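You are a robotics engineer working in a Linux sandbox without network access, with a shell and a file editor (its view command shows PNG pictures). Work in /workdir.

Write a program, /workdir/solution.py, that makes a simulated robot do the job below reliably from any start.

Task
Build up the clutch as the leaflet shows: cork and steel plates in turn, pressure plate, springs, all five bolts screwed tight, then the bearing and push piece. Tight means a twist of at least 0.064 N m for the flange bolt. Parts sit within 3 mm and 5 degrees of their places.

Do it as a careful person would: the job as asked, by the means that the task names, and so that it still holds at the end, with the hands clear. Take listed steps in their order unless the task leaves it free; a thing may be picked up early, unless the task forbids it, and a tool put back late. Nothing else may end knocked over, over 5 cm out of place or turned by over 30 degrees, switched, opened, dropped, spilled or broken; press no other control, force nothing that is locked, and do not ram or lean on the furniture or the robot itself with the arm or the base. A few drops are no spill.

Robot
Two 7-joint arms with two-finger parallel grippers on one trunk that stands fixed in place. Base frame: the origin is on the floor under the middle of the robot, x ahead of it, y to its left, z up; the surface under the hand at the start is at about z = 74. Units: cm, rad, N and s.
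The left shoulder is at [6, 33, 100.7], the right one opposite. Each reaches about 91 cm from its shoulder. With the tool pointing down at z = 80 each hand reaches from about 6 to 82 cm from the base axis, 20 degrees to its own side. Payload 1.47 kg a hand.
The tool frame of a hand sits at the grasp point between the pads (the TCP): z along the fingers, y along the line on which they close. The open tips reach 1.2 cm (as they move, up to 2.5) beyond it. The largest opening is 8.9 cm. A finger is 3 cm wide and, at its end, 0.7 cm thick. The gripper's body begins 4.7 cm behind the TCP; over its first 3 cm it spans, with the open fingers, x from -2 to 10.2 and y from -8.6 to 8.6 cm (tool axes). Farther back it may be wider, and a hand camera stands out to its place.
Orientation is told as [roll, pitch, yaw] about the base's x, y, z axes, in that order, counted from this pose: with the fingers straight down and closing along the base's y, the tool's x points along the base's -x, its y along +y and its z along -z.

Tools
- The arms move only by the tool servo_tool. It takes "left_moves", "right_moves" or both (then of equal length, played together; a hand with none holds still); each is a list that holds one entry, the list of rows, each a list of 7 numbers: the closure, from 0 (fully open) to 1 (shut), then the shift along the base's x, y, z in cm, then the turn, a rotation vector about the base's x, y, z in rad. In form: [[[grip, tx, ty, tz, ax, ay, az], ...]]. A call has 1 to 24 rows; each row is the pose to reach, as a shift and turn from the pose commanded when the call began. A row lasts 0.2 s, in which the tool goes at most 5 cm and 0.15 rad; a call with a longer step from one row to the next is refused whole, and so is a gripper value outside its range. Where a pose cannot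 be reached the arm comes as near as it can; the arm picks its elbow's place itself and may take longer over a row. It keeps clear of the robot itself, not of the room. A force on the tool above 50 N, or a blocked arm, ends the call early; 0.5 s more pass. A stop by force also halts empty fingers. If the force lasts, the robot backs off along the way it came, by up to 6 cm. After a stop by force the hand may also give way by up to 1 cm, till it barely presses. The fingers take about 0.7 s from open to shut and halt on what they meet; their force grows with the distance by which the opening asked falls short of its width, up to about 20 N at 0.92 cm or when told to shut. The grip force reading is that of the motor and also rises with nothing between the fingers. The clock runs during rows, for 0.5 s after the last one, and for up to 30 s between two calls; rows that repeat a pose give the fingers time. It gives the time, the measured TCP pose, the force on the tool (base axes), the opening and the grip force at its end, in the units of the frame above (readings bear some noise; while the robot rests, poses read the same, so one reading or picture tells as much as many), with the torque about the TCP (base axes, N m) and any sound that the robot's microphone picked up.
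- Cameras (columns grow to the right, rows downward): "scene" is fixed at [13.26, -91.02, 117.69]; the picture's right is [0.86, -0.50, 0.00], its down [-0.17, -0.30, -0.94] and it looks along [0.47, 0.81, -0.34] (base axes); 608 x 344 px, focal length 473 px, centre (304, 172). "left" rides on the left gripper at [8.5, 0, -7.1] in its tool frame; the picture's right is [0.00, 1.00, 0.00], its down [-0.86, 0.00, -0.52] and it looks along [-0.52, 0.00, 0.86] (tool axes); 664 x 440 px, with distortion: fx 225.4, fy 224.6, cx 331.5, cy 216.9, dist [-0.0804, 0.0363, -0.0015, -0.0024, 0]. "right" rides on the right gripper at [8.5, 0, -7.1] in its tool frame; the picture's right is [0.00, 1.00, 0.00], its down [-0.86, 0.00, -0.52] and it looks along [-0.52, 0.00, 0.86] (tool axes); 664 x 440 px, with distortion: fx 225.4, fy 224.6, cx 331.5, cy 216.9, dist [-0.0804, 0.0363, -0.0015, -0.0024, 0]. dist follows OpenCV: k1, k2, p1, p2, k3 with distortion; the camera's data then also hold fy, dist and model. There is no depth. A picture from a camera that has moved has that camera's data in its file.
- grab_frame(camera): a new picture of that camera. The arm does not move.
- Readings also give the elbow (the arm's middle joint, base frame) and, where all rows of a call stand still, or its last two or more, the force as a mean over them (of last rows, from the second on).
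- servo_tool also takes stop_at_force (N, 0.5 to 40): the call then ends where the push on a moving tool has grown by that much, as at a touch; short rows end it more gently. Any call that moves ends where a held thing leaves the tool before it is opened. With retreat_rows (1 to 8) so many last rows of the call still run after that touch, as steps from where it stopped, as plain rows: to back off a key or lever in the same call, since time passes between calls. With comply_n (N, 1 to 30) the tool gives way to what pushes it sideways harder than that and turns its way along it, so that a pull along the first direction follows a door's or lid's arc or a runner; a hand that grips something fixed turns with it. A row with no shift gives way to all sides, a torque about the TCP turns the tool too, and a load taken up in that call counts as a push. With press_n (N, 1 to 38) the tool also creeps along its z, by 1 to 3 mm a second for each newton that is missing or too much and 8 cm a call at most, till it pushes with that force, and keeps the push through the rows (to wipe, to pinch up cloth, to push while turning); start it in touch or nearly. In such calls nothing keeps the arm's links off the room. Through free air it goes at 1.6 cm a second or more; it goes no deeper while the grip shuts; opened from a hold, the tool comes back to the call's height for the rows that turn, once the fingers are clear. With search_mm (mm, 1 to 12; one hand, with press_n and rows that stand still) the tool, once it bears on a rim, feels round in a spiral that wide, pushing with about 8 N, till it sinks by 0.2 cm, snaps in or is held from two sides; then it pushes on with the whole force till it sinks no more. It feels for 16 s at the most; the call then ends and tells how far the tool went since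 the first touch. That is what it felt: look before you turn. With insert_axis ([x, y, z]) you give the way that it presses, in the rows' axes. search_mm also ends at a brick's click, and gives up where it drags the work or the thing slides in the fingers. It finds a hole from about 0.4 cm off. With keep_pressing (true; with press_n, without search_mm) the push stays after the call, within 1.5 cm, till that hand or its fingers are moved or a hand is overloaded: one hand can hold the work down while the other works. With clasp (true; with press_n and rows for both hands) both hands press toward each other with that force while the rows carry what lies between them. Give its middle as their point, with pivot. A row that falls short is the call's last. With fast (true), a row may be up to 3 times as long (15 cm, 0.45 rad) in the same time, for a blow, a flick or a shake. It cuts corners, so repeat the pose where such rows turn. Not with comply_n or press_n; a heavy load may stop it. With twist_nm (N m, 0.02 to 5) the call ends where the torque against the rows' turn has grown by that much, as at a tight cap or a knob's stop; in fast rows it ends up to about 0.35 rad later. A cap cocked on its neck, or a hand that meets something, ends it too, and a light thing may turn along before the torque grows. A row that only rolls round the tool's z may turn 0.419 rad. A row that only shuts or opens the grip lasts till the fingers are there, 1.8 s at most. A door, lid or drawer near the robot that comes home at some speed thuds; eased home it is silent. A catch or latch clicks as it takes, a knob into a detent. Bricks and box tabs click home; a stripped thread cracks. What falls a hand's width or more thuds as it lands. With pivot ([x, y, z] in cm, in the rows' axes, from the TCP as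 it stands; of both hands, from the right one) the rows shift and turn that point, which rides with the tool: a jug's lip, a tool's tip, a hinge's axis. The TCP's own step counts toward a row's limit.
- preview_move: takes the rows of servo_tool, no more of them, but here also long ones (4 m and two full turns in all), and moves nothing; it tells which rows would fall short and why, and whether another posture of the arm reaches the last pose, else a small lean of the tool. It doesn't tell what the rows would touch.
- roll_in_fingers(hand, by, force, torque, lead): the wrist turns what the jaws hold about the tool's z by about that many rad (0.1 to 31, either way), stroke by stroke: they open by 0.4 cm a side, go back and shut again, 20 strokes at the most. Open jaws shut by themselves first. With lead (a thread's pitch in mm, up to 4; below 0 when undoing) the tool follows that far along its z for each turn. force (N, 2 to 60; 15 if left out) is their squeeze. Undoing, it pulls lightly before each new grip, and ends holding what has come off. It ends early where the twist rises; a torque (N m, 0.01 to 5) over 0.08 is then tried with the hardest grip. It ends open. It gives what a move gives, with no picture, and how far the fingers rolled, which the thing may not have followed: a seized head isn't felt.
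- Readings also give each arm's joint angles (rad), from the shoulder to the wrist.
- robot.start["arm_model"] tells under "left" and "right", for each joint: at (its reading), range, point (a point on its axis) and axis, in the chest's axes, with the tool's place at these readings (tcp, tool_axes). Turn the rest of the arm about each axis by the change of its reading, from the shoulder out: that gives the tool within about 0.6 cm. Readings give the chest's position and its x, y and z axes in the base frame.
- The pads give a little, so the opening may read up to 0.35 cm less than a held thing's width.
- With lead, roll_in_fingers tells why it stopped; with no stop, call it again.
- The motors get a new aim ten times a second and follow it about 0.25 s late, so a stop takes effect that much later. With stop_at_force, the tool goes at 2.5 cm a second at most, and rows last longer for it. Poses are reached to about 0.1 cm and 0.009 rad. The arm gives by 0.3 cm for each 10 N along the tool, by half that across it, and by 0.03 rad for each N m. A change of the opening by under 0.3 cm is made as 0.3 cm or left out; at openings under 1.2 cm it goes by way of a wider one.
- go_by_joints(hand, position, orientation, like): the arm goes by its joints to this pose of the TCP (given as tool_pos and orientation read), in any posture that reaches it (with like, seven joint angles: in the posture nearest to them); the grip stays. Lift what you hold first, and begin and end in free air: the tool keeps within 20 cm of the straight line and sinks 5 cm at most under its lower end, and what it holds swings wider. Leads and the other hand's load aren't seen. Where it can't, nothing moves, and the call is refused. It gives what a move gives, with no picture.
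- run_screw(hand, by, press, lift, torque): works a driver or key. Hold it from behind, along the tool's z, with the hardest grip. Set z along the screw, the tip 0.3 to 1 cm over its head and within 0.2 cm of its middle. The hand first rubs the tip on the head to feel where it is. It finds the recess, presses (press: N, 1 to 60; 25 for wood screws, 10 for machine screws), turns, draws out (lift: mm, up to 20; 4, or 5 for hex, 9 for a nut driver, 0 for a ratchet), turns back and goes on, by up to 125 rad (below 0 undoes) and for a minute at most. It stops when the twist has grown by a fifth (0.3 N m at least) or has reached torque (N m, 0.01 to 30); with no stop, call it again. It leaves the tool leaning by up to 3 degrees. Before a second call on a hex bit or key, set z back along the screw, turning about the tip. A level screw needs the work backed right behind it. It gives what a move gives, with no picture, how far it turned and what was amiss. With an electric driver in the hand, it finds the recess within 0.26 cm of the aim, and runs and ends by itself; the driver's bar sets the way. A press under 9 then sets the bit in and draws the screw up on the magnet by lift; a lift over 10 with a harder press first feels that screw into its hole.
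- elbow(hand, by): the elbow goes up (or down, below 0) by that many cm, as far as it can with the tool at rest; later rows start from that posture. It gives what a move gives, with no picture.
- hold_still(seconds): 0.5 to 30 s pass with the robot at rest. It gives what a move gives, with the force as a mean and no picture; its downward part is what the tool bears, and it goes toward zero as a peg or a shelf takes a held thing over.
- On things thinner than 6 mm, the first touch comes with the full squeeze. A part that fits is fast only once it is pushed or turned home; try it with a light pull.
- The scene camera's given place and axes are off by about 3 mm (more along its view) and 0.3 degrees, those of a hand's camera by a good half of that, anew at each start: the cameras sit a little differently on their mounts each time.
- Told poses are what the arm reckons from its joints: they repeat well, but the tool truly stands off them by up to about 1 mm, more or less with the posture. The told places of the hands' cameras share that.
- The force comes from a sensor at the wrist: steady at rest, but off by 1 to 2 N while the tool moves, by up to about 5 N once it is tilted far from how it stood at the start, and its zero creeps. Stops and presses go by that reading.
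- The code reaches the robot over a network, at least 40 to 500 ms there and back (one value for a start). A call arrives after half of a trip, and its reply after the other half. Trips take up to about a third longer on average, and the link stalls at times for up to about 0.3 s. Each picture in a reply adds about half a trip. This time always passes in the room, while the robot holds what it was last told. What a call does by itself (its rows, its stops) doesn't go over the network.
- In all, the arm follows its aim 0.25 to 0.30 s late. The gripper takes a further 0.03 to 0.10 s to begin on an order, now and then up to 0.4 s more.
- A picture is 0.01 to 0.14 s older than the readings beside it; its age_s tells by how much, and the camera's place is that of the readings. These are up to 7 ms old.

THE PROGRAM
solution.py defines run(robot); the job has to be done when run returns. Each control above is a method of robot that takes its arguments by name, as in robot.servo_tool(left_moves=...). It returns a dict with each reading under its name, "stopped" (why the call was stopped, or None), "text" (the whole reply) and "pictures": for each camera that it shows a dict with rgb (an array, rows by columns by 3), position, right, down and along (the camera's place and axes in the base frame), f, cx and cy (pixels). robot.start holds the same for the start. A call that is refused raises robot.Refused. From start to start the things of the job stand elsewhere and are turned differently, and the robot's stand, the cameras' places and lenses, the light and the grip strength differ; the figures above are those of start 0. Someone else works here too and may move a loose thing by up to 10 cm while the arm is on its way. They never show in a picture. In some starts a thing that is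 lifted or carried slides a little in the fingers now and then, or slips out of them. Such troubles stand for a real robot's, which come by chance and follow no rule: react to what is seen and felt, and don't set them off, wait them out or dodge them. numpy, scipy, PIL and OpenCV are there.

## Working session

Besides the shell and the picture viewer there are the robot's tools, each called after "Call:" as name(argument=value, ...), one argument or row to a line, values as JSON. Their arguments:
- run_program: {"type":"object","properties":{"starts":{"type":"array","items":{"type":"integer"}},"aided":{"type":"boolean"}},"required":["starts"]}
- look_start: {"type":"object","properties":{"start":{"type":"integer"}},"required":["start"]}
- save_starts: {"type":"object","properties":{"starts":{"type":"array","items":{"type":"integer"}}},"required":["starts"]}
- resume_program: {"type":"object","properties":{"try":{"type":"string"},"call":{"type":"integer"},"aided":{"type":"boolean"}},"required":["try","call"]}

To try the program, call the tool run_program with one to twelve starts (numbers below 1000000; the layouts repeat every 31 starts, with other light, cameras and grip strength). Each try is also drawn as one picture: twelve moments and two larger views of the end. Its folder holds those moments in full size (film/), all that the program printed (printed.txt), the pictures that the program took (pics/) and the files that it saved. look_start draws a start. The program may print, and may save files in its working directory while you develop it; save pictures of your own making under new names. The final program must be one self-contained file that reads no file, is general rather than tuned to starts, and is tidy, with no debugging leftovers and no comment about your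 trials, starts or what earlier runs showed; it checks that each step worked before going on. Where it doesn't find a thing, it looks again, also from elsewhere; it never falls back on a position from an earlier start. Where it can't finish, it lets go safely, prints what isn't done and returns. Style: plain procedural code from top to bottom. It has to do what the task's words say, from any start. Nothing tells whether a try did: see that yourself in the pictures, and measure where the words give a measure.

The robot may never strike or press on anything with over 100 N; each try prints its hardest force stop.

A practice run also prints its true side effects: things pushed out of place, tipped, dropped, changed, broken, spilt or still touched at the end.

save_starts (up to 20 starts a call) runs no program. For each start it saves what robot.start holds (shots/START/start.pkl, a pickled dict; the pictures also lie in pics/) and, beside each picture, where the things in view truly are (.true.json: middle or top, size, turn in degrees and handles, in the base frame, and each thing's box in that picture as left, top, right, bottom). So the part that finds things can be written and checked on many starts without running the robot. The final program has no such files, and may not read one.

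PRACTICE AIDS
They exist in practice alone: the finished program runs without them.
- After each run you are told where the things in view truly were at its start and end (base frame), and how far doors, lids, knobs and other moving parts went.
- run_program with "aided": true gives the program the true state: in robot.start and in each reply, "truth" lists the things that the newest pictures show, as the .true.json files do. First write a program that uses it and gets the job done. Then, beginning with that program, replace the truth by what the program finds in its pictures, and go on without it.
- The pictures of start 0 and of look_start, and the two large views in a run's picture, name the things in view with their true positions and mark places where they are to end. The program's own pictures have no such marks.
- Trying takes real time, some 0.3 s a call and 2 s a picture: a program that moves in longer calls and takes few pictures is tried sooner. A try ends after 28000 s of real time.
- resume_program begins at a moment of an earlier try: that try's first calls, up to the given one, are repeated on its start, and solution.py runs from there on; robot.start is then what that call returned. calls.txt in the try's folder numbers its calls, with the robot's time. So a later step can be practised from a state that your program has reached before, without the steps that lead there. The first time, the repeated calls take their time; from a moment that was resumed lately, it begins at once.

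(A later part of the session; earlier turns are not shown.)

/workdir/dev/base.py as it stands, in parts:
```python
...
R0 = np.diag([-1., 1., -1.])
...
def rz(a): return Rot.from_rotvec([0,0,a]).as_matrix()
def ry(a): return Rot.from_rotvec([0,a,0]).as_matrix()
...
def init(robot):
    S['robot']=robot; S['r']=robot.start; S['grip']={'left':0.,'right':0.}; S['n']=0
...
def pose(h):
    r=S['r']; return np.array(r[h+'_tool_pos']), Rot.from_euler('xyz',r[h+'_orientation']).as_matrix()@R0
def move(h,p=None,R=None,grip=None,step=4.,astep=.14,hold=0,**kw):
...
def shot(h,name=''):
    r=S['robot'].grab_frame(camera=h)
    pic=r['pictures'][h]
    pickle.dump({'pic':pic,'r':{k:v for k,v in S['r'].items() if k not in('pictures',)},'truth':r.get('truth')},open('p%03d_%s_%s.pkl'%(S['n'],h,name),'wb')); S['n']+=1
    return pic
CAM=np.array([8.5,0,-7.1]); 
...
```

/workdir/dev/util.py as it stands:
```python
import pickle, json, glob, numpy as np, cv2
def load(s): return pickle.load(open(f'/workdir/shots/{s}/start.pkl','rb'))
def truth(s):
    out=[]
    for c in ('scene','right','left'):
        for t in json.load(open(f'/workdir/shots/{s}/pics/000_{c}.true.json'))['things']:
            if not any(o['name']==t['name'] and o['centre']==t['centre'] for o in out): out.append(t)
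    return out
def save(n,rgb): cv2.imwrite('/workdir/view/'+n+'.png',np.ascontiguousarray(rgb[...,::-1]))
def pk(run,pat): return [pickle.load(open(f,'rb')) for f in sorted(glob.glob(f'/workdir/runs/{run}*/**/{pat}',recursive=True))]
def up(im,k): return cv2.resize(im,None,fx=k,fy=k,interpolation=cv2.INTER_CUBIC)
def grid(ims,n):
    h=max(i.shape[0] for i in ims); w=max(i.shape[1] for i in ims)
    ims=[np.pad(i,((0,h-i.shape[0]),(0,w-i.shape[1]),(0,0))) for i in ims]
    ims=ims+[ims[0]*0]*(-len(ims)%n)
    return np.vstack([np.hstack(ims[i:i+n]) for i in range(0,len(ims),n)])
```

View /workdir/view/a.png

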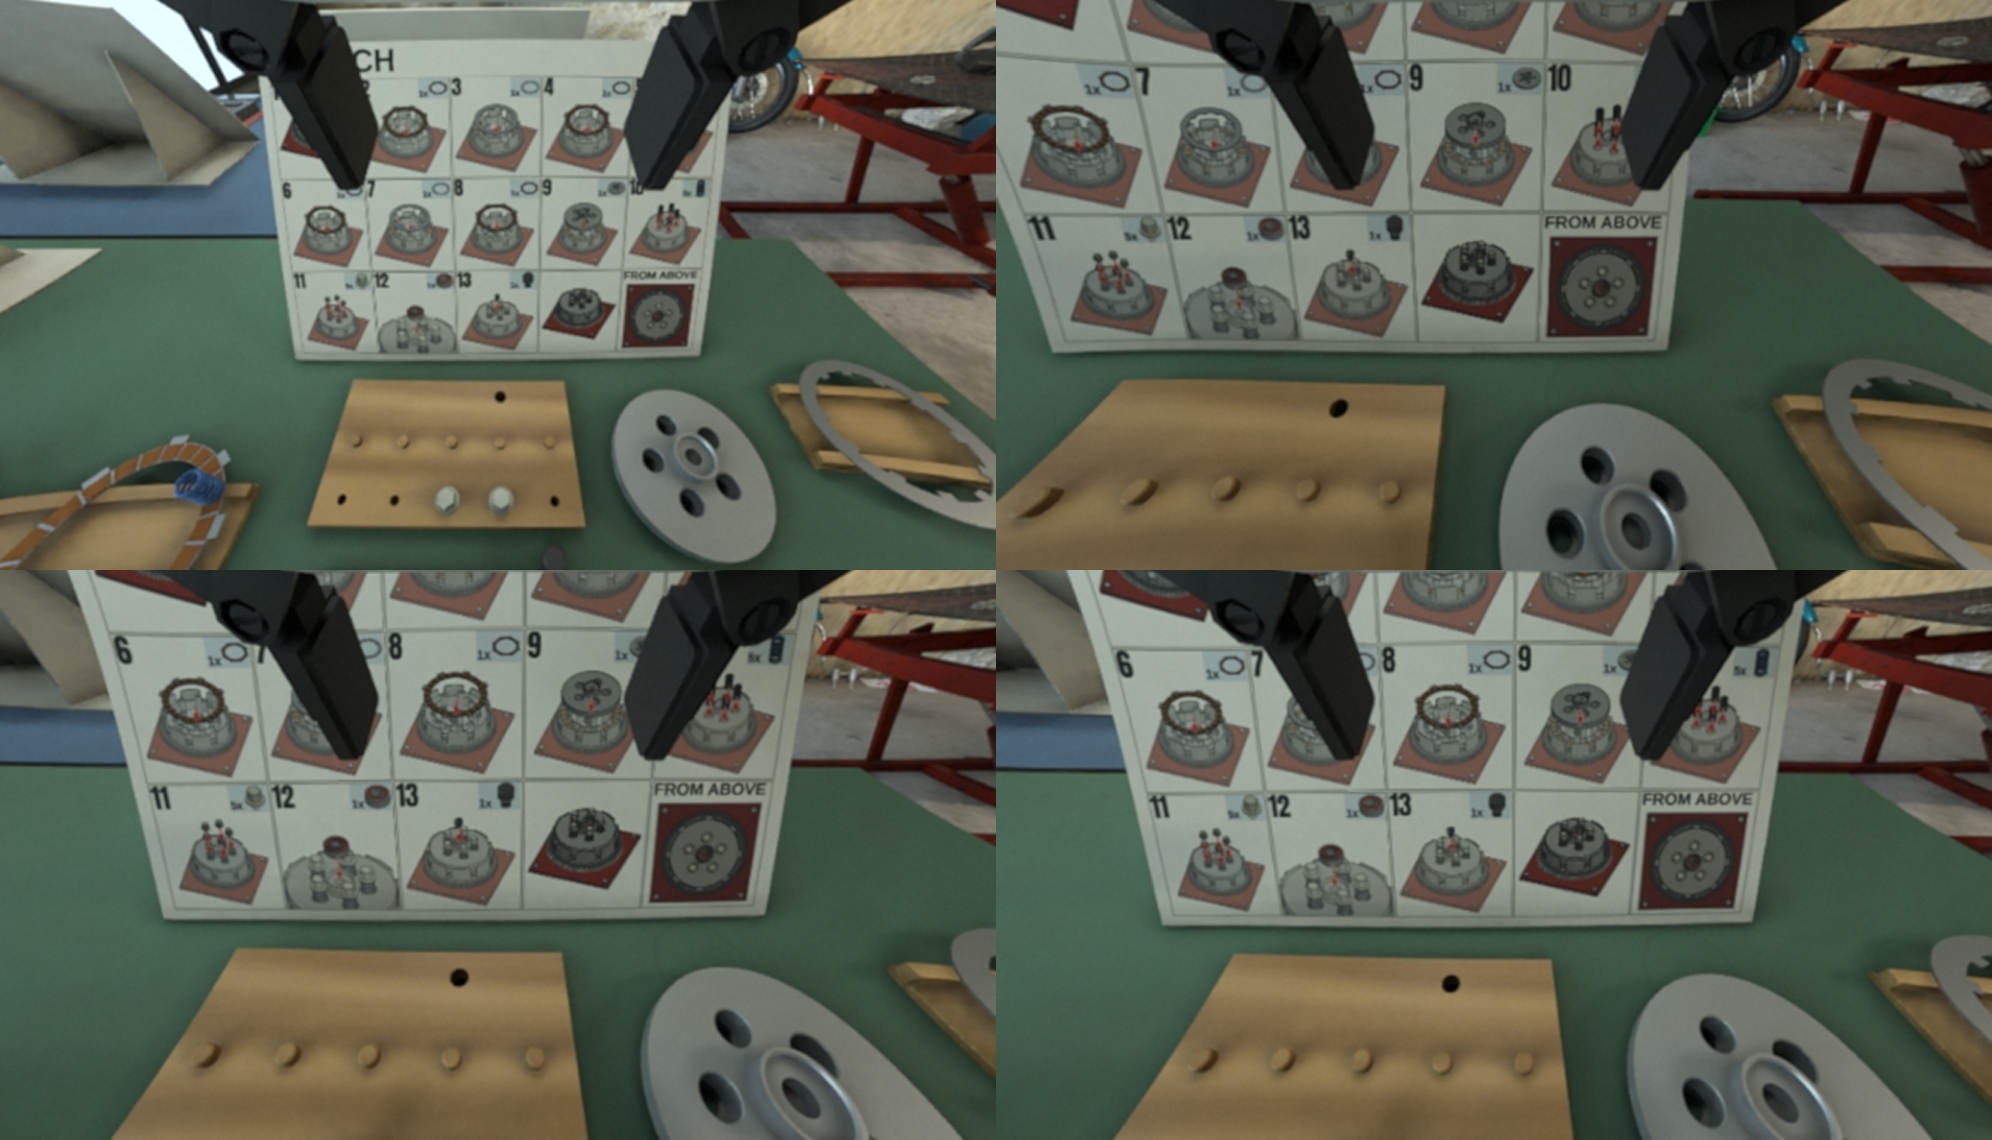

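```bash
cd /workdir/dev; python3 -c "
from util import *
P=pk('004','p*bask.pkl')
save('a',grid([up(P[i]['pic']['rgb'][70:340,190:480],2.2) for i in range(6)],3))
P=pk('004','p01[3-9]*.pkl')+pk('004','p020*.pkl')
save('b',grid([up(P[i]['pic']['rgb'][90:340,200:470],2.2) for i in (0,1,2,3,5,6)],3))
for p in pk('004','p*bask.pkl'): print(p['pic']['position'],p['r']['right_tool_pos'],p['r']['right_orientation'])
print(P[0]['truth'][:2])
"; head -30 ../runs/004_start0/calls.txt | cut -c1-200
```

```text
[ 44.42   0.98 100.54] [52.97, 1.04, 93.48] [-0.003, -0.002, 0.0]
[52.92  0.95 99.74] [58.29, 1.02, 90.0] [0.003, 0.382, 0.004]
[52.29  0.94 98.34] [58.42, 0.99, 89.12] [-0.002, 0.302, 0.002]
[41.17  0.94 93.84] [51.49, 0.91, 89.57] [0.0, -0.304, -0.002]
[52.48 -9.08 97.69] [56.05, -1.21, 90.67] [0.003, -0.007, 1.152]
[52.84 11.14 97.93] [56.02, 3.22, 90.94] [-0.004, -0.005, -1.201]
[{'name': 'cork friction plate', 'centre': [50.9, 22.6, 75.5], 'size': [12.9, 12.9, 0.3], 'yaw': -91.0, 'tilt': 0, 'foot_top_z': [75.4, 75.7]}, {'name': 'steel clutch plate', 'centre': [50.8, -20.7, 75.5], 'size': [11.8, 11.8, 0.2], 'yaw': -78.0, 'tilt': 0, 'foot_top_z': [75.4, 75.6]}]
1 1.3 s servo_tool
2 1.7 s grab_frame
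3 6.1 s servo_tool
4 6.4 s grab_frame
5 9.0 s servo_tool
6 9.3 s grab_frame
7 11.0 s servo_tool
8 11.3 s grab_frame
9 13.3 s servo_tool
10 13.6 s grab_frame
11 15.0 s servo_tool
12 15.3 s grab_frame
13 16.5 s servo_tool
14 16.9 s grab_frame
15 18.1 s servo_tool
16 18.5 s grab_frame
17 21.2 s servo_tool
18 21.5 s grab_frame
19 23.9 s servo_tool
20 24.2 s grab_frame
21 26.2 s servo_tool
22 26.5 s grab_frame
23 28.5 s servo_tool
24 28.8 s grab_frame
25 32.0 s servo_tool
26 32.3 s grab_frame
27 36.7 s servo_tool
28 37.0 s grab_frame
29 39.8 s servo_tool
30 40.1 s grab_frame
```

View /workdir/view/a.png

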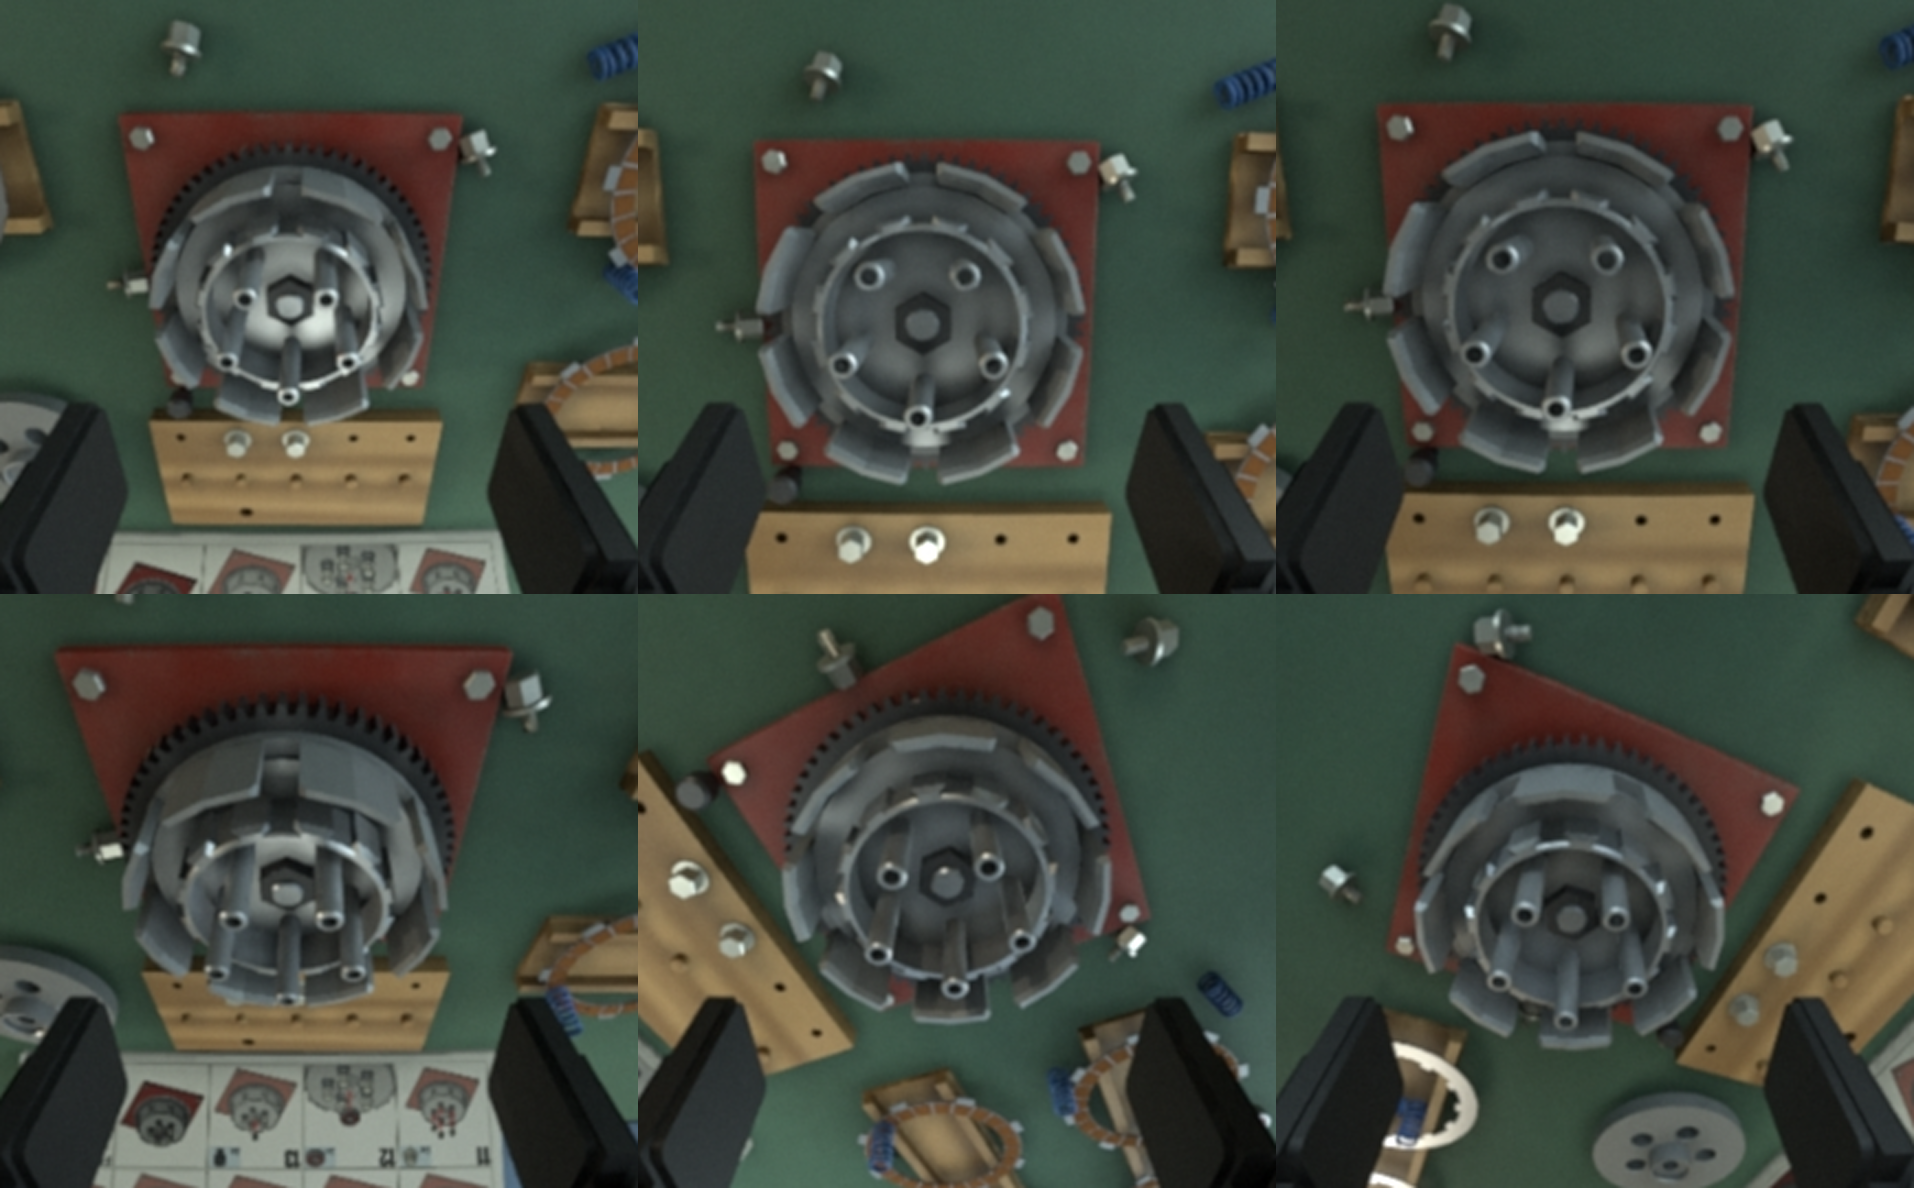

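View /workdir/view/b.png

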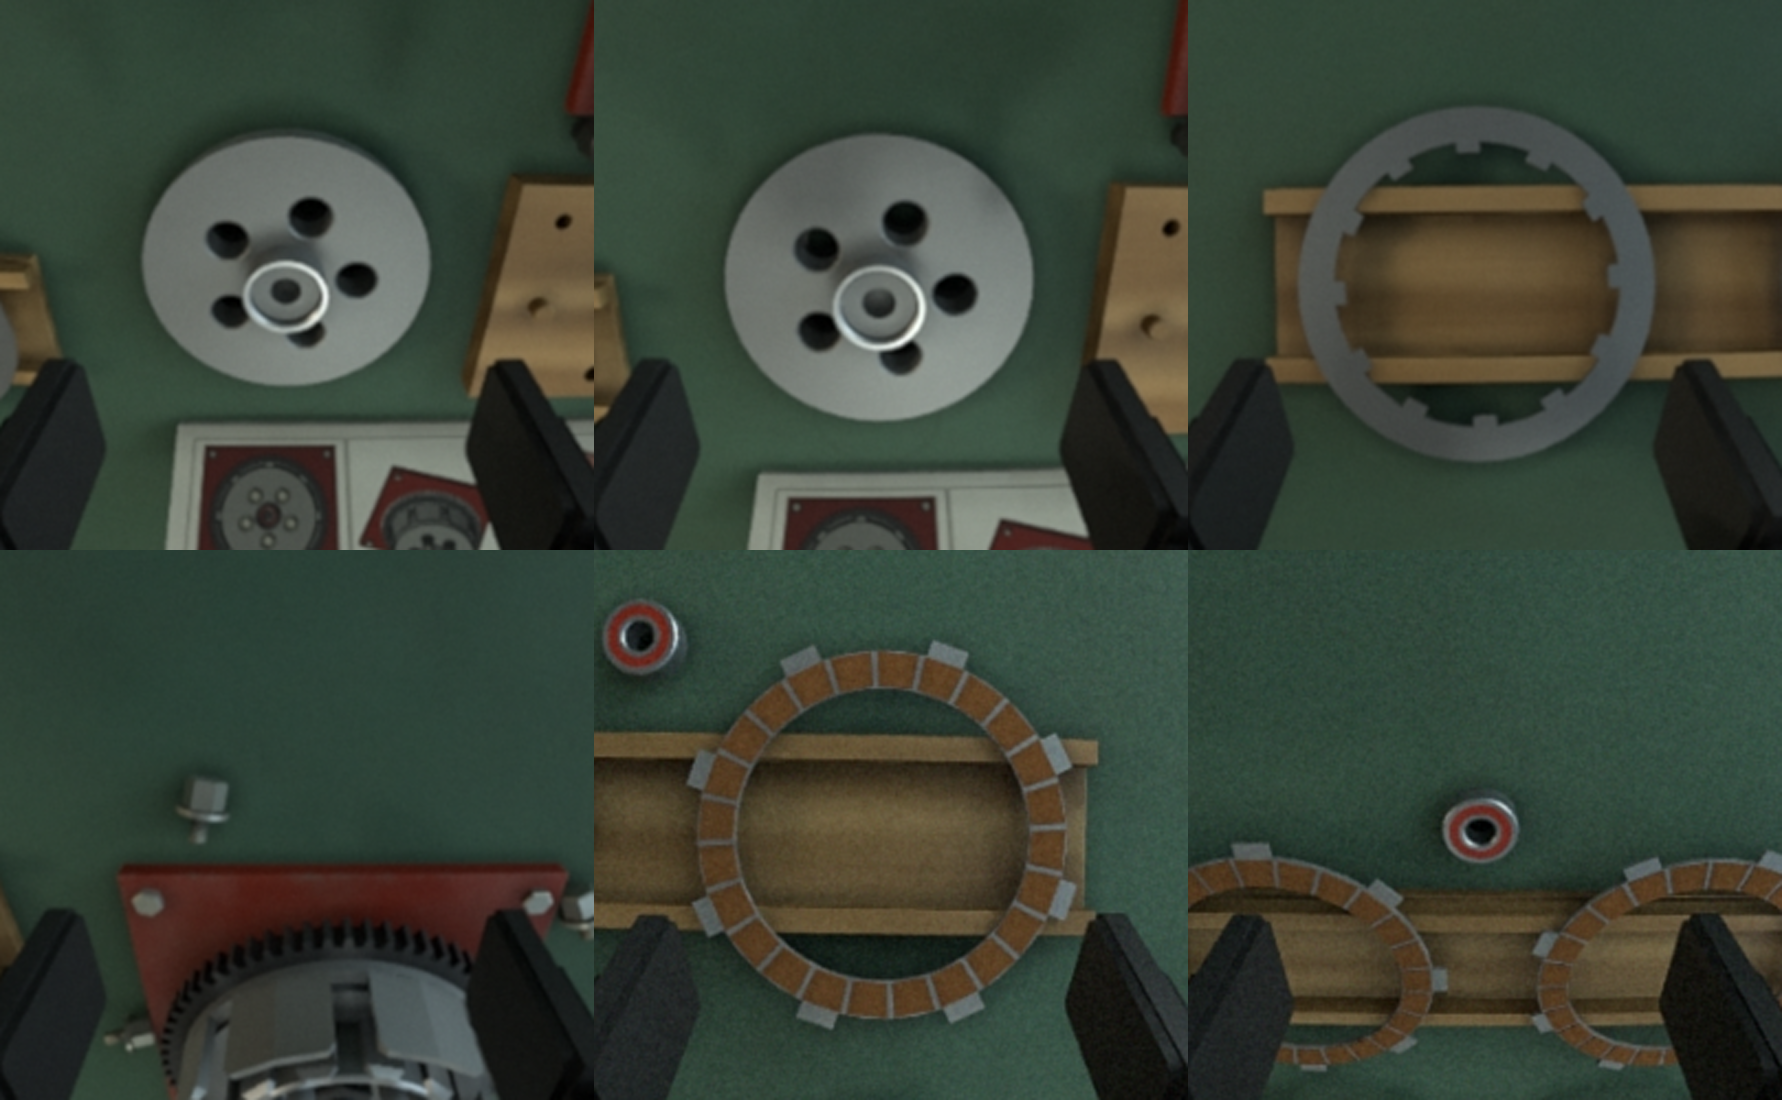

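```bash
cd /workdir/dev; cat >> util.py <<'EOF'
def proj(pic,P):
    d=np.asarray(P,float)-pic['position']
    z=d@pic['along']; z=np.where(z<0.1,0.1,z); x=d@pic['right']/z; y=d@pic['down']/z
    if 'dist' in pic:
        k1,k2,p1,p2,k3=pic['dist']; r=x*x+y*y; g=1+k1*r+k2*r*r+k3*r**3
        x,y=x*g+2*p1*x*y+p2*(r+2*x*x), y*g+p1*(r+2*y*y)+2*p2*x*y
    return np.stack([pic['f']*x+pic['cx'],pic.get('fy',pic['f'])*y+pic['cy']],-1)
def ortho(pic,c,z,half,res=0.025,img=None):
    g=np.arange(-half,half+1e-6,res); X,Y=np.meshgrid(g,g,indexing='ij')
    uv=proj(pic,np.stack([c[0]+X,c[1]+Y,X*0+z],-1)).astype(np.float32)
    return cv2.remap(pic['rgb'] if img is None else img,uv[...,0],uv[...,1],cv2.INTER_CUBIC)
def ticks(im,half,res=0.025):
    im=im.copy()
    for k in range(-int(half),int(half)+1):
        for j in range(-int(half),int(half)+1):
            cv2.drawMarker(im,(int(round((k+half)/res)),int(round((j+half)/res))),(255,255,0) if k or j else (255,0,0),cv2.MARKER_CROSS,5)
    return im
def ray(pic,uv):
    K=np.array([[pic['f'],0,pic['cx']],[0,pic.get('fy',pic['f']),pic['cy']],[0,0,1]])
    n=cv2.undistortPointsIter(np.array(uv,float).reshape(-1,1,2),K,np.array(pic.get('dist',np.zeros(5)),float),None,None,(3,30,1e-8)).reshape(-1,2)
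    d=n[:,:1]*pic['right']+n[:,1:]*pic['down']+pic['along']
    return d/np.linalg.norm(d,axis=1,keepdims=True)
def tri(obs):
    A=np.zeros((3,3));b=np.zeros(3)
    for pic,uv in obs:
        d=ray(pic,uv)[0]; M=np.eye(3)-np.outer(d,d); A+=M; b+=M@pic['position']
    p=np.linalg.solve(A,b)
    return p,[np.round(proj(pic,p)-uv,1) for pic,uv in obs]
EOF
python3 -c "
from util import *
P=[p['pic'] for p in pk('004','p*bask.pkl')]
def uv(i,x,y): return (P[i],np.array([(x-638*(i%3)+.5)/2.2-.5+190,(y-594*(i//3)+.5)/2.2-.5+70]))
print('post+x',tri([uv(0,289,396),uv(1,918,416),uv(2,1556,407),uv(3,289,999),uv(4,878,953),uv(5,1635,988)]))
print('post',tri([uv(0,245,299),uv(1,870,276),uv(2,1502,258),uv(3,234,918),uv(4,988,865),uv(5,1498,980)]))
print('post',tri([uv(0,326,299),uv(1,965,276),uv(2,1606,258),uv(3,329,918),uv(4,1021,941),uv(5,1525,913)]))
print('nut',tri([uv(0,290,306),uv(1,923,324),uv(2,1561,303),uv(4,946,883),uv(5,1571,918)]))
print('corner',tri([uv(0,120,115),uv(1,756,142),uv(2,1378,105),uv(3,56,649)]))
print('corner',tri([uv(0,462,116),uv(1,1099,144),uv(2,1753,106),uv(3,511,651)]))
Q=[p['pic'] for p in pk('004','p01[58]*.pkl')]
save('a',grid([ticks(ortho(Q[0],(51.1,-36.7),75.6,7,.02),7,.02),ticks(ortho(Q[1],(51.1,38.6),75.7,7,.02),7,.02)],2))
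"

```

```text
post+x (array([59.29300762, -0.15697308, 82.43162667]), [array([-0.3, -0.5]), array([0.3, 1. ]), array([0.4, 0.9]), array([-0.8, -0.5]), array([1.7, 0. ]), array([0.5, 0.5])])
post (array([54.12334391, -1.83736019, 82.37656831]), [array([-0.1, -0.8]), array([-0.3,  0.5]), array([0.2, 0.8]), array([-0.3, -0.4]), array([2.1, 0. ]), array([1.3, 0.9])])
post (array([54.14255324,  1.5215485 , 82.3708628 ]), [array([-0.1, -0.6]), array([0.2, 0.8]), array([0.4, 1.1]), array([ 0.3, -0.3]), array([ 1.9, -0.7]), array([0.8, 1.2])])
nut (array([56.43899476, -0.15721264, 78.77523929]), [array([-0. , -0.8]), array([0.1, 0.6]), array([0.2, 1.7]), array([ 2.1, -0.8]), array([0.6, 0.8])])
corner (array([47.96052125, -8.59046738, 74.5356114 ]), [array([-0.2, -0.6]), array([-0.2, -0. ]), array([0.6, 0.3]), array([-0.1,  0.6])])
corner (array([48.0162116 ,  8.35977319, 74.59945837]), [array([-0.1, -0.3]), array([ 0.1, -0.3]), array([-0.4,  0.5]), array([0.4, 0.3])])
```

View /workdir/view/a.png

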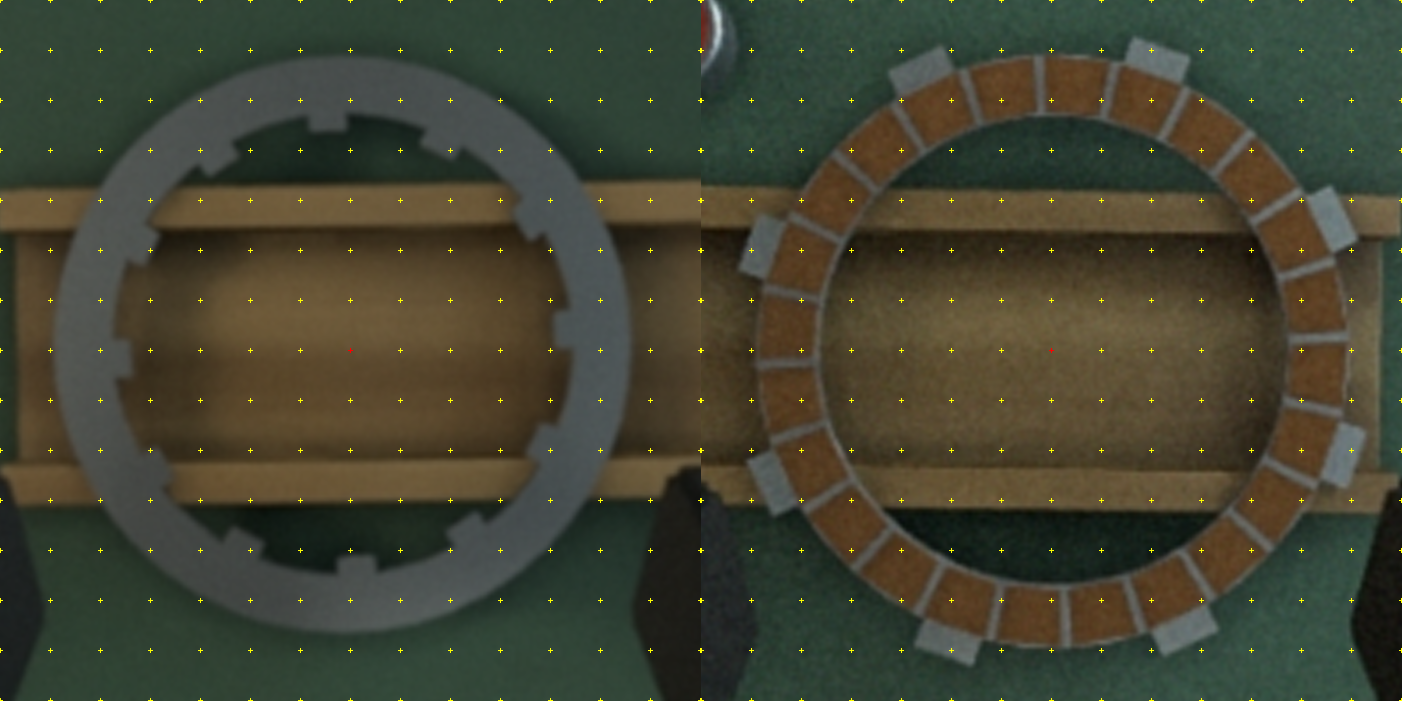

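```bash
cd /workdir/dev; python3 -c "
from util import *
P=pk('004','p*left_g.pkl')
g=lambda im:(255*(im/255.)**0.55).astype(np.uint8)
Q=pk('004','p*scene_g.pkl')
u=proj(Q[0]['pic'],[45,25,102]).astype(int); print(u)
save('a',np.vstack([grid([up(g(P[i]['pic']['rgb'][200:440,172:492]),1.5) for i in (0,3,6,9)],4),grid([cv2.resize(g(Q[i]['pic']['rgb'][max(0,u[1]-50):u[1]+25,u[0]-50:u[0]+50]),(480,360),interpolation=cv2.INTER_CUBIC) for i in (0,3,6,9)],4)]))
P=[p['pic'] for p in pk('004','p*bask.pkl')]
save('b',grid([up(g(P[i]['rgb'][110:310,230:430]),4.5) for i in (2,3)],2))
"

```

```text
[176  67]
```

View /workdir/view/a.png

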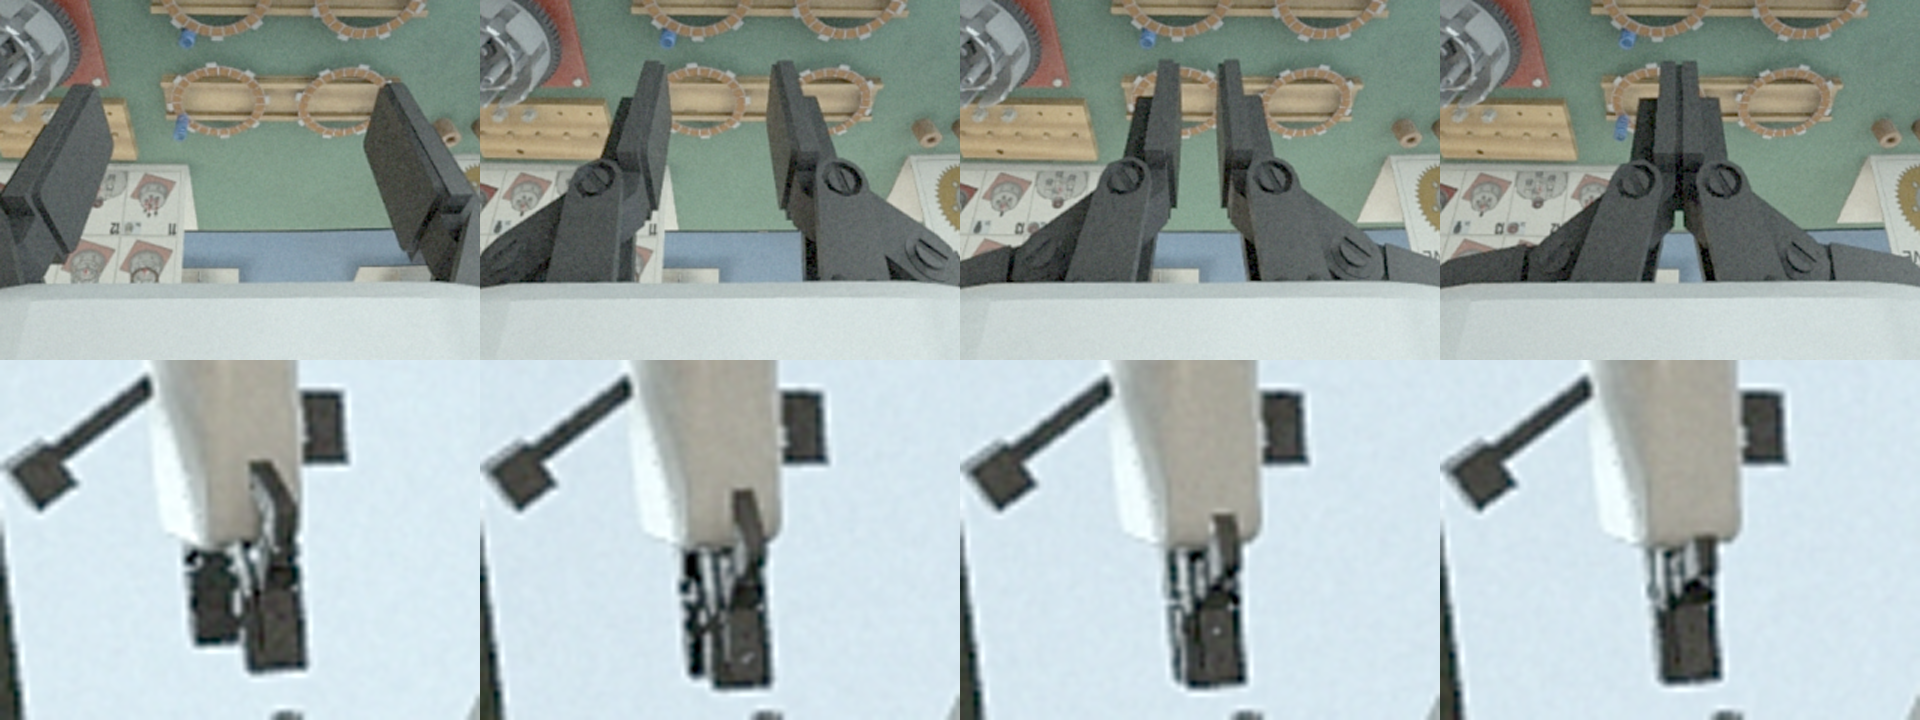

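View /workdir/view/b.png

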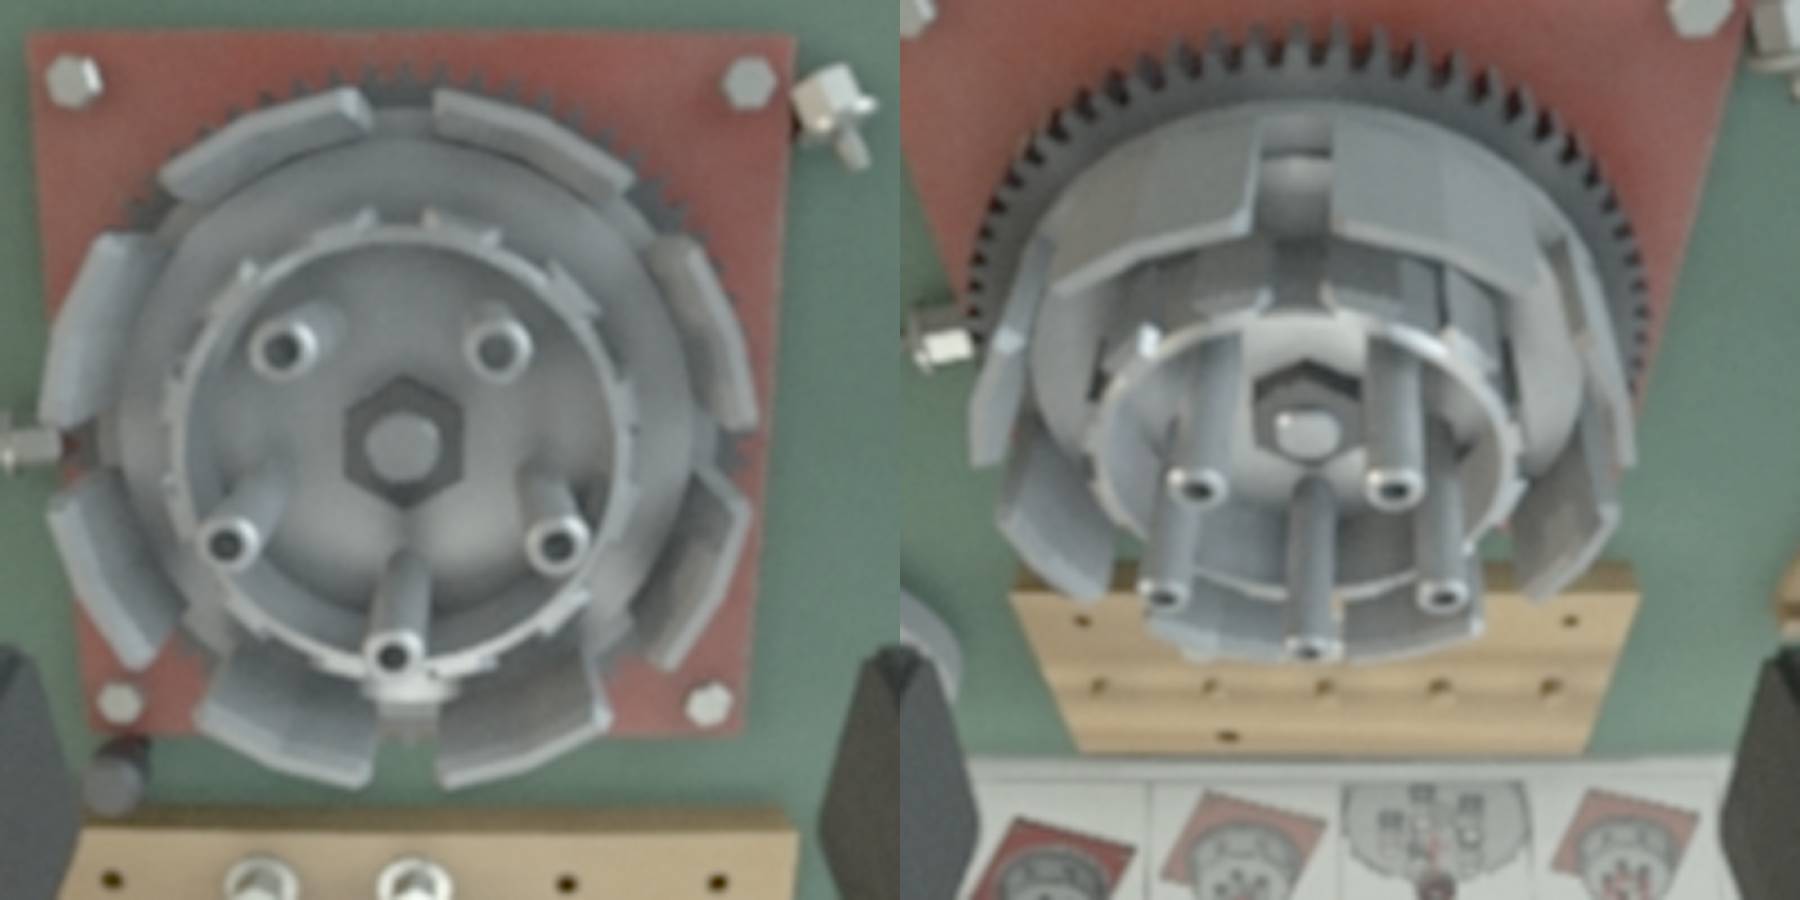

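```bash
cd /workdir; cat >> dev/base.py <<'EOF'
def go(h,p,R=None,grip=None,safe=92):
    p0,Ra=pose(h)
    if p0[2]<safe-.5: move(h,[p0[0],p0[1],safe])
    move(h,[p[0],p[1],max(safe,p[2])],R,grip)
    return move(h,p,R)
def look(h,target,dist,yaw=0.,pitch=0.,name=''):
    R=rz(yaw)@ry(pitch)@R0
    al=R@np.array([-.52,0,.854])
    p=np.array(target)-al*dist-R@CAM
    r=go(h,p,R)
    print(name,p.round(1),pose(h)[0],r['stopped'])
    return shot(h,name)
def touch(h,xy,z0,z1,R,grip,name=''):
    go(h,[*xy,z0],R,grip)
    r=move(h,[*xy,z1],R,step=0.06,stop_at_force=3)
    print('touch',name,grip,r[h+'_finger_gap'],r[h+'_tool_pos'],r[h+'_contact_force'])
    return r
EOF
cat dev/base.py > solution.py; cat >> solution.py <<'EOF'
def run(robot):
    init(robot)
    move('left',[40,35,107])
    h='right'
    for g,z in ((1,76.5),(.8,76.5),(.6,76.3),(.4,76.1),(0,75.2)):
        go(h,[38,-15,z+.7],R0,g,safe=78)
        r=move(h,[38,-15,z-.6],R0,step=0.06,stop_at_force=3)
        print('table',g,r[h+'_finger_gap'],r[h+'_tool_pos'],r[h+'_contact_force'])
        if g==1:
            for f in (3,10,20):
                r=move(h,hold=6,press_n=f); print(f,r[h+'_tool_pos'],r[h+'_contact_force']); print(r['text'][:300])
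    touch(h,(56.5+2.85,0),86,84,R0,1,'post')
    touch(h,(56.5-4.2,0),84.8,81,rz(1.57)@R0,1,'hub')
    a=np.radians(-157.5)
    touch(h,(56.5+6.3*np.cos(a),6.3*np.sin(a)),84.2,81,rz(1.57+a+np.pi)@R0,1,'wall')
    touch(h,(71.5,-19),80.5,78,R0,1,'boss')
    touch(h,(71.5,-23.7),79,77,R0,1,'pp')
    touch(h,(69,-8),79,77,R0,1,'holder')
    touch(h,(69,-4),80,78,R0,1,'bolt')
    for yaw in (0,-1.57,-3.0,1.57):
        look(h,[51.1,-36.7,75.5],19,yaw,0,'cal')
    look(h,[51.1,-36.7,75.5],28,0,0.5,'cal')
    look(h,[51.1,-36.7,75.5],17,0,0.5,'cal')
    look(h,[56.5,0,79],23,0,-0.75,'side')
    look(h,[56.5,0,80],20,0.5,-0.75,'side')
    look(h,[44.5,-3,75],13.5,0.,0.,'bolt')
    look(h,[44.5,-3,75],13.5,1.57,-0.2,'bolt')
    look(h,[44.5,-3,75],16,1.57,-0.5,'bolt')
    look(h,[71.5,-19,75],18,0.,-0.5,'pp')
    look(h,[71.5,-19,76],15,0.,0.,'pp')
    look(h,[66,-7.5,75],15,0.6,-0.4,'push')
    look(h,[69,-4,76],14,0.6,-0.2,'push')
    go(h,[45,-30,100],R0)
    look('left',[45,16,75],13.5,0,0.,'spring')
    look('left',[44.4,30.4,75],13.5,0,0.,'bearing')
    look('left',[56.6,19.3,75.6],14.5,0,-0.2,'spring')
EOF
```

```text
(no output)
```

Call:
run_program(
  starts=[0],
)

```text
start 0: the program ran to its end; ended at 255 s after 135 calls; force stops 0; side effects: none; picture: runs/005_start0/film.png
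truly, at the start (base frame, cm): cork friction plate middle [50.9, 22.6, 75.5], turned -91.0 degrees; steel clutch plate middle [50.8, -20.7, 75.5], turned -78.0 degrees; cork friction plate middle [51.1, 38.6, 75.5], turned -65.0 degrees; steel clutch plate middle [51.1, -36.7, 75.5], turned -56.0 degrees; cork friction plate middle [66.9, 22.4, 75.5], turned -39.0 degrees; steel clutch plate middle [74.4, -37.2, 75.5], turned -37.0 degrees; cork friction plate middle [67.1, 38.4, 75.5], turned -13.0 degrees; pressure plate middle [71.5, -19.0, 75.6], turned -73.0 degrees; clutch spring middle [69.4, 17.7, 77.3], turned 104.0 degrees; clutch spring middle [52.5, -22.0, 76.1], turned -119.0 degrees; clutch spring middle [56.6, 19.3, 75.6], turned -111.0 degrees; clutch spring middle [45.1, 16.0, 74.7], turned -158.0 degrees; clutch spring middle [50.1, -21.8, 75.2], turned 91.0 degrees; release bearing middle [44.4, 30.4, 74.5], turned 103.0 degrees; push piece middle [65.7, -7.5, 75.2], turned -9.0 degrees; flange bolt middle [49.9, 9.5, 74.9], turned 118.0 degrees
truly, at the end (base frame, cm): cork friction plate middle [50.9, 22.6, 75.5], turned -91.0 degrees; steel clutch plate middle [50.8, -20.7, 75.5], turned -78.0 degrees; cork friction plate middle [51.1, 38.6, 75.5], turned -65.0 degrees; steel clutch plate middle [51.1, -36.7, 75.5], turned -56.0 degrees; cork friction plate middle [66.9, 22.4, 75.5], turned -39.0 degrees; steel clutch plate middle [74.4, -37.2, 75.5], turned -37.0 degrees; cork friction plate middle [67.1, 38.4, 75.5], turned -13.0 degrees; pressure plate middle [71.5, -19.0, 75.6], turned -73.0 degrees; clutch spring middle [69.4, 17.7, 77.3], turned 104.0 degrees; clutch spring middle [52.5, -22.0, 76.1], turned -119.0 degrees; clutch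 spring middle [56.6, 19.3, 75.6], turned -111.0 degrees; clutch spring middle [45.1, 16.0, 74.7], turned -158.0 degrees; clutch spring middle [50.1, -21.8, 75.2], turned 91.0 degrees; release bearing middle [44.4, 30.4, 74.5], turned 103.0 degrees; push piece middle [65.7, -7.5, 75.2], turned -9.0 degrees; flange bolt middle [49.9, 9.5, 74.9], turned 118.0 degrees
ked; the commanded pose now lies on the row's line, as far along as the tool got
table 0.4 5.28 [38.02, -14.97, 76.28] [-0.1, -0.1, 0.2]
stopped stopped in row 13 (right hand): the force on the tool changed by as much as was asked; the commanded pose now lies on the row's line, as far along as the tool got
table 0 8.88 [38.05, -14.96, 75.28] [0.2, 0.1, 0.7]
stopped stopped in row 21 (right hand): the force on the tool changed by as much as was asked; the commanded pose now lies on the row's line, as far along as the tool got
touch post 1 0.0 [59.32, -0.03, 85.12] [-0.3, -0.4, 0.9]
touch hub 1 0.0 [53.38, -2.5, 85.47] [0.0, 0.0, 0.1]
touch wall 1 0.0 [52.22, -4.17, 88.35] [-0.1, -0.3, 0.0]
stopped stopped in row 15 (right hand): the force on the tool changed by as much as was asked; the commanded pose now lies on the row's line, as far along as the tool got
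touch boss 1 0.0 [71.53, -18.99, 79.71] [0.2, -0.2, 0.6]
stopped stopped in row 17 (right hand): the force on the tool changed by as much as was asked; the commanded pose now lies on the row's line, as far along as the tool got
touch pp 1 0.0 [71.49, -23.7, 78.28] [0.0, -0.2, 0.3]
stopped stopped in row 24 (right hand): the force on the tool changed by as much as was asked; the commanded pose now lies on the row's line, as far along as the tool got
touch holder 1 0.0 [69.01, -8.02, 77.9] [-0.2, -0.1, 0.4]
stopped stopped in row 19 (right hand): the force on the tool changed by as much as was asked; the commanded pose now lies on the row's line, as far along as the tool got
touch bolt 1 0.0 [69.05, -4.15, 79.1] [-0.3, 0.1, 0.9]
cal [ 49.7 -36.7  84.6] [ 49.82 -36.66  84.59] None
cal [ 51.1 -35.3  84.6] [ 51.03 -35.29  84.65] None
cal [ 52.5 -36.5  84.6] [ 52.46 -36.49  84.74] None
cal [ 51.1 -38.1  84.6] [ 51.06 -38.08  84.66] None
cal [ 53.8 -36.7  93.2] [ 53.75 -36.95  93.09] None
cal [ 54.4 -36.7  82.2] [ 54.06 -37.12  89.27] None
side [45.4  0.  85.8] [ 53.02 -33.1   91.62] None
side [49.3 -3.9 86. ] [49.35 -3.83 86.05] None
bolt [46.  -3.  79.4] [45.98 -3.07 79.36] None
bolt [44.5 -2.4 79.6] [44.43 -2.35 79.54] None
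bolt [44.5 -6.  80.8] [44.43 -5.93 80.87] None
pp [ 66.8 -19.   81.8] [ 66.78 -19.01  81.81] None
pp [ 72.2 -19.   81.7] [ 68.27 -19.    91.84] None
push [64.7 -8.4 80.5] [64.68 -8.37 80.55] None
push [69.2 -3.9 81. ] [65.33 -7.66 91.73] None
spring [46.5 16.  79.4] [46.56 16.09 79.47] None
bearing [45.9 30.4 79.4] [45.82 30.36 79.43] None
spring [56.5 19.3 81. ] [56.34 19.25 80.96] None
```

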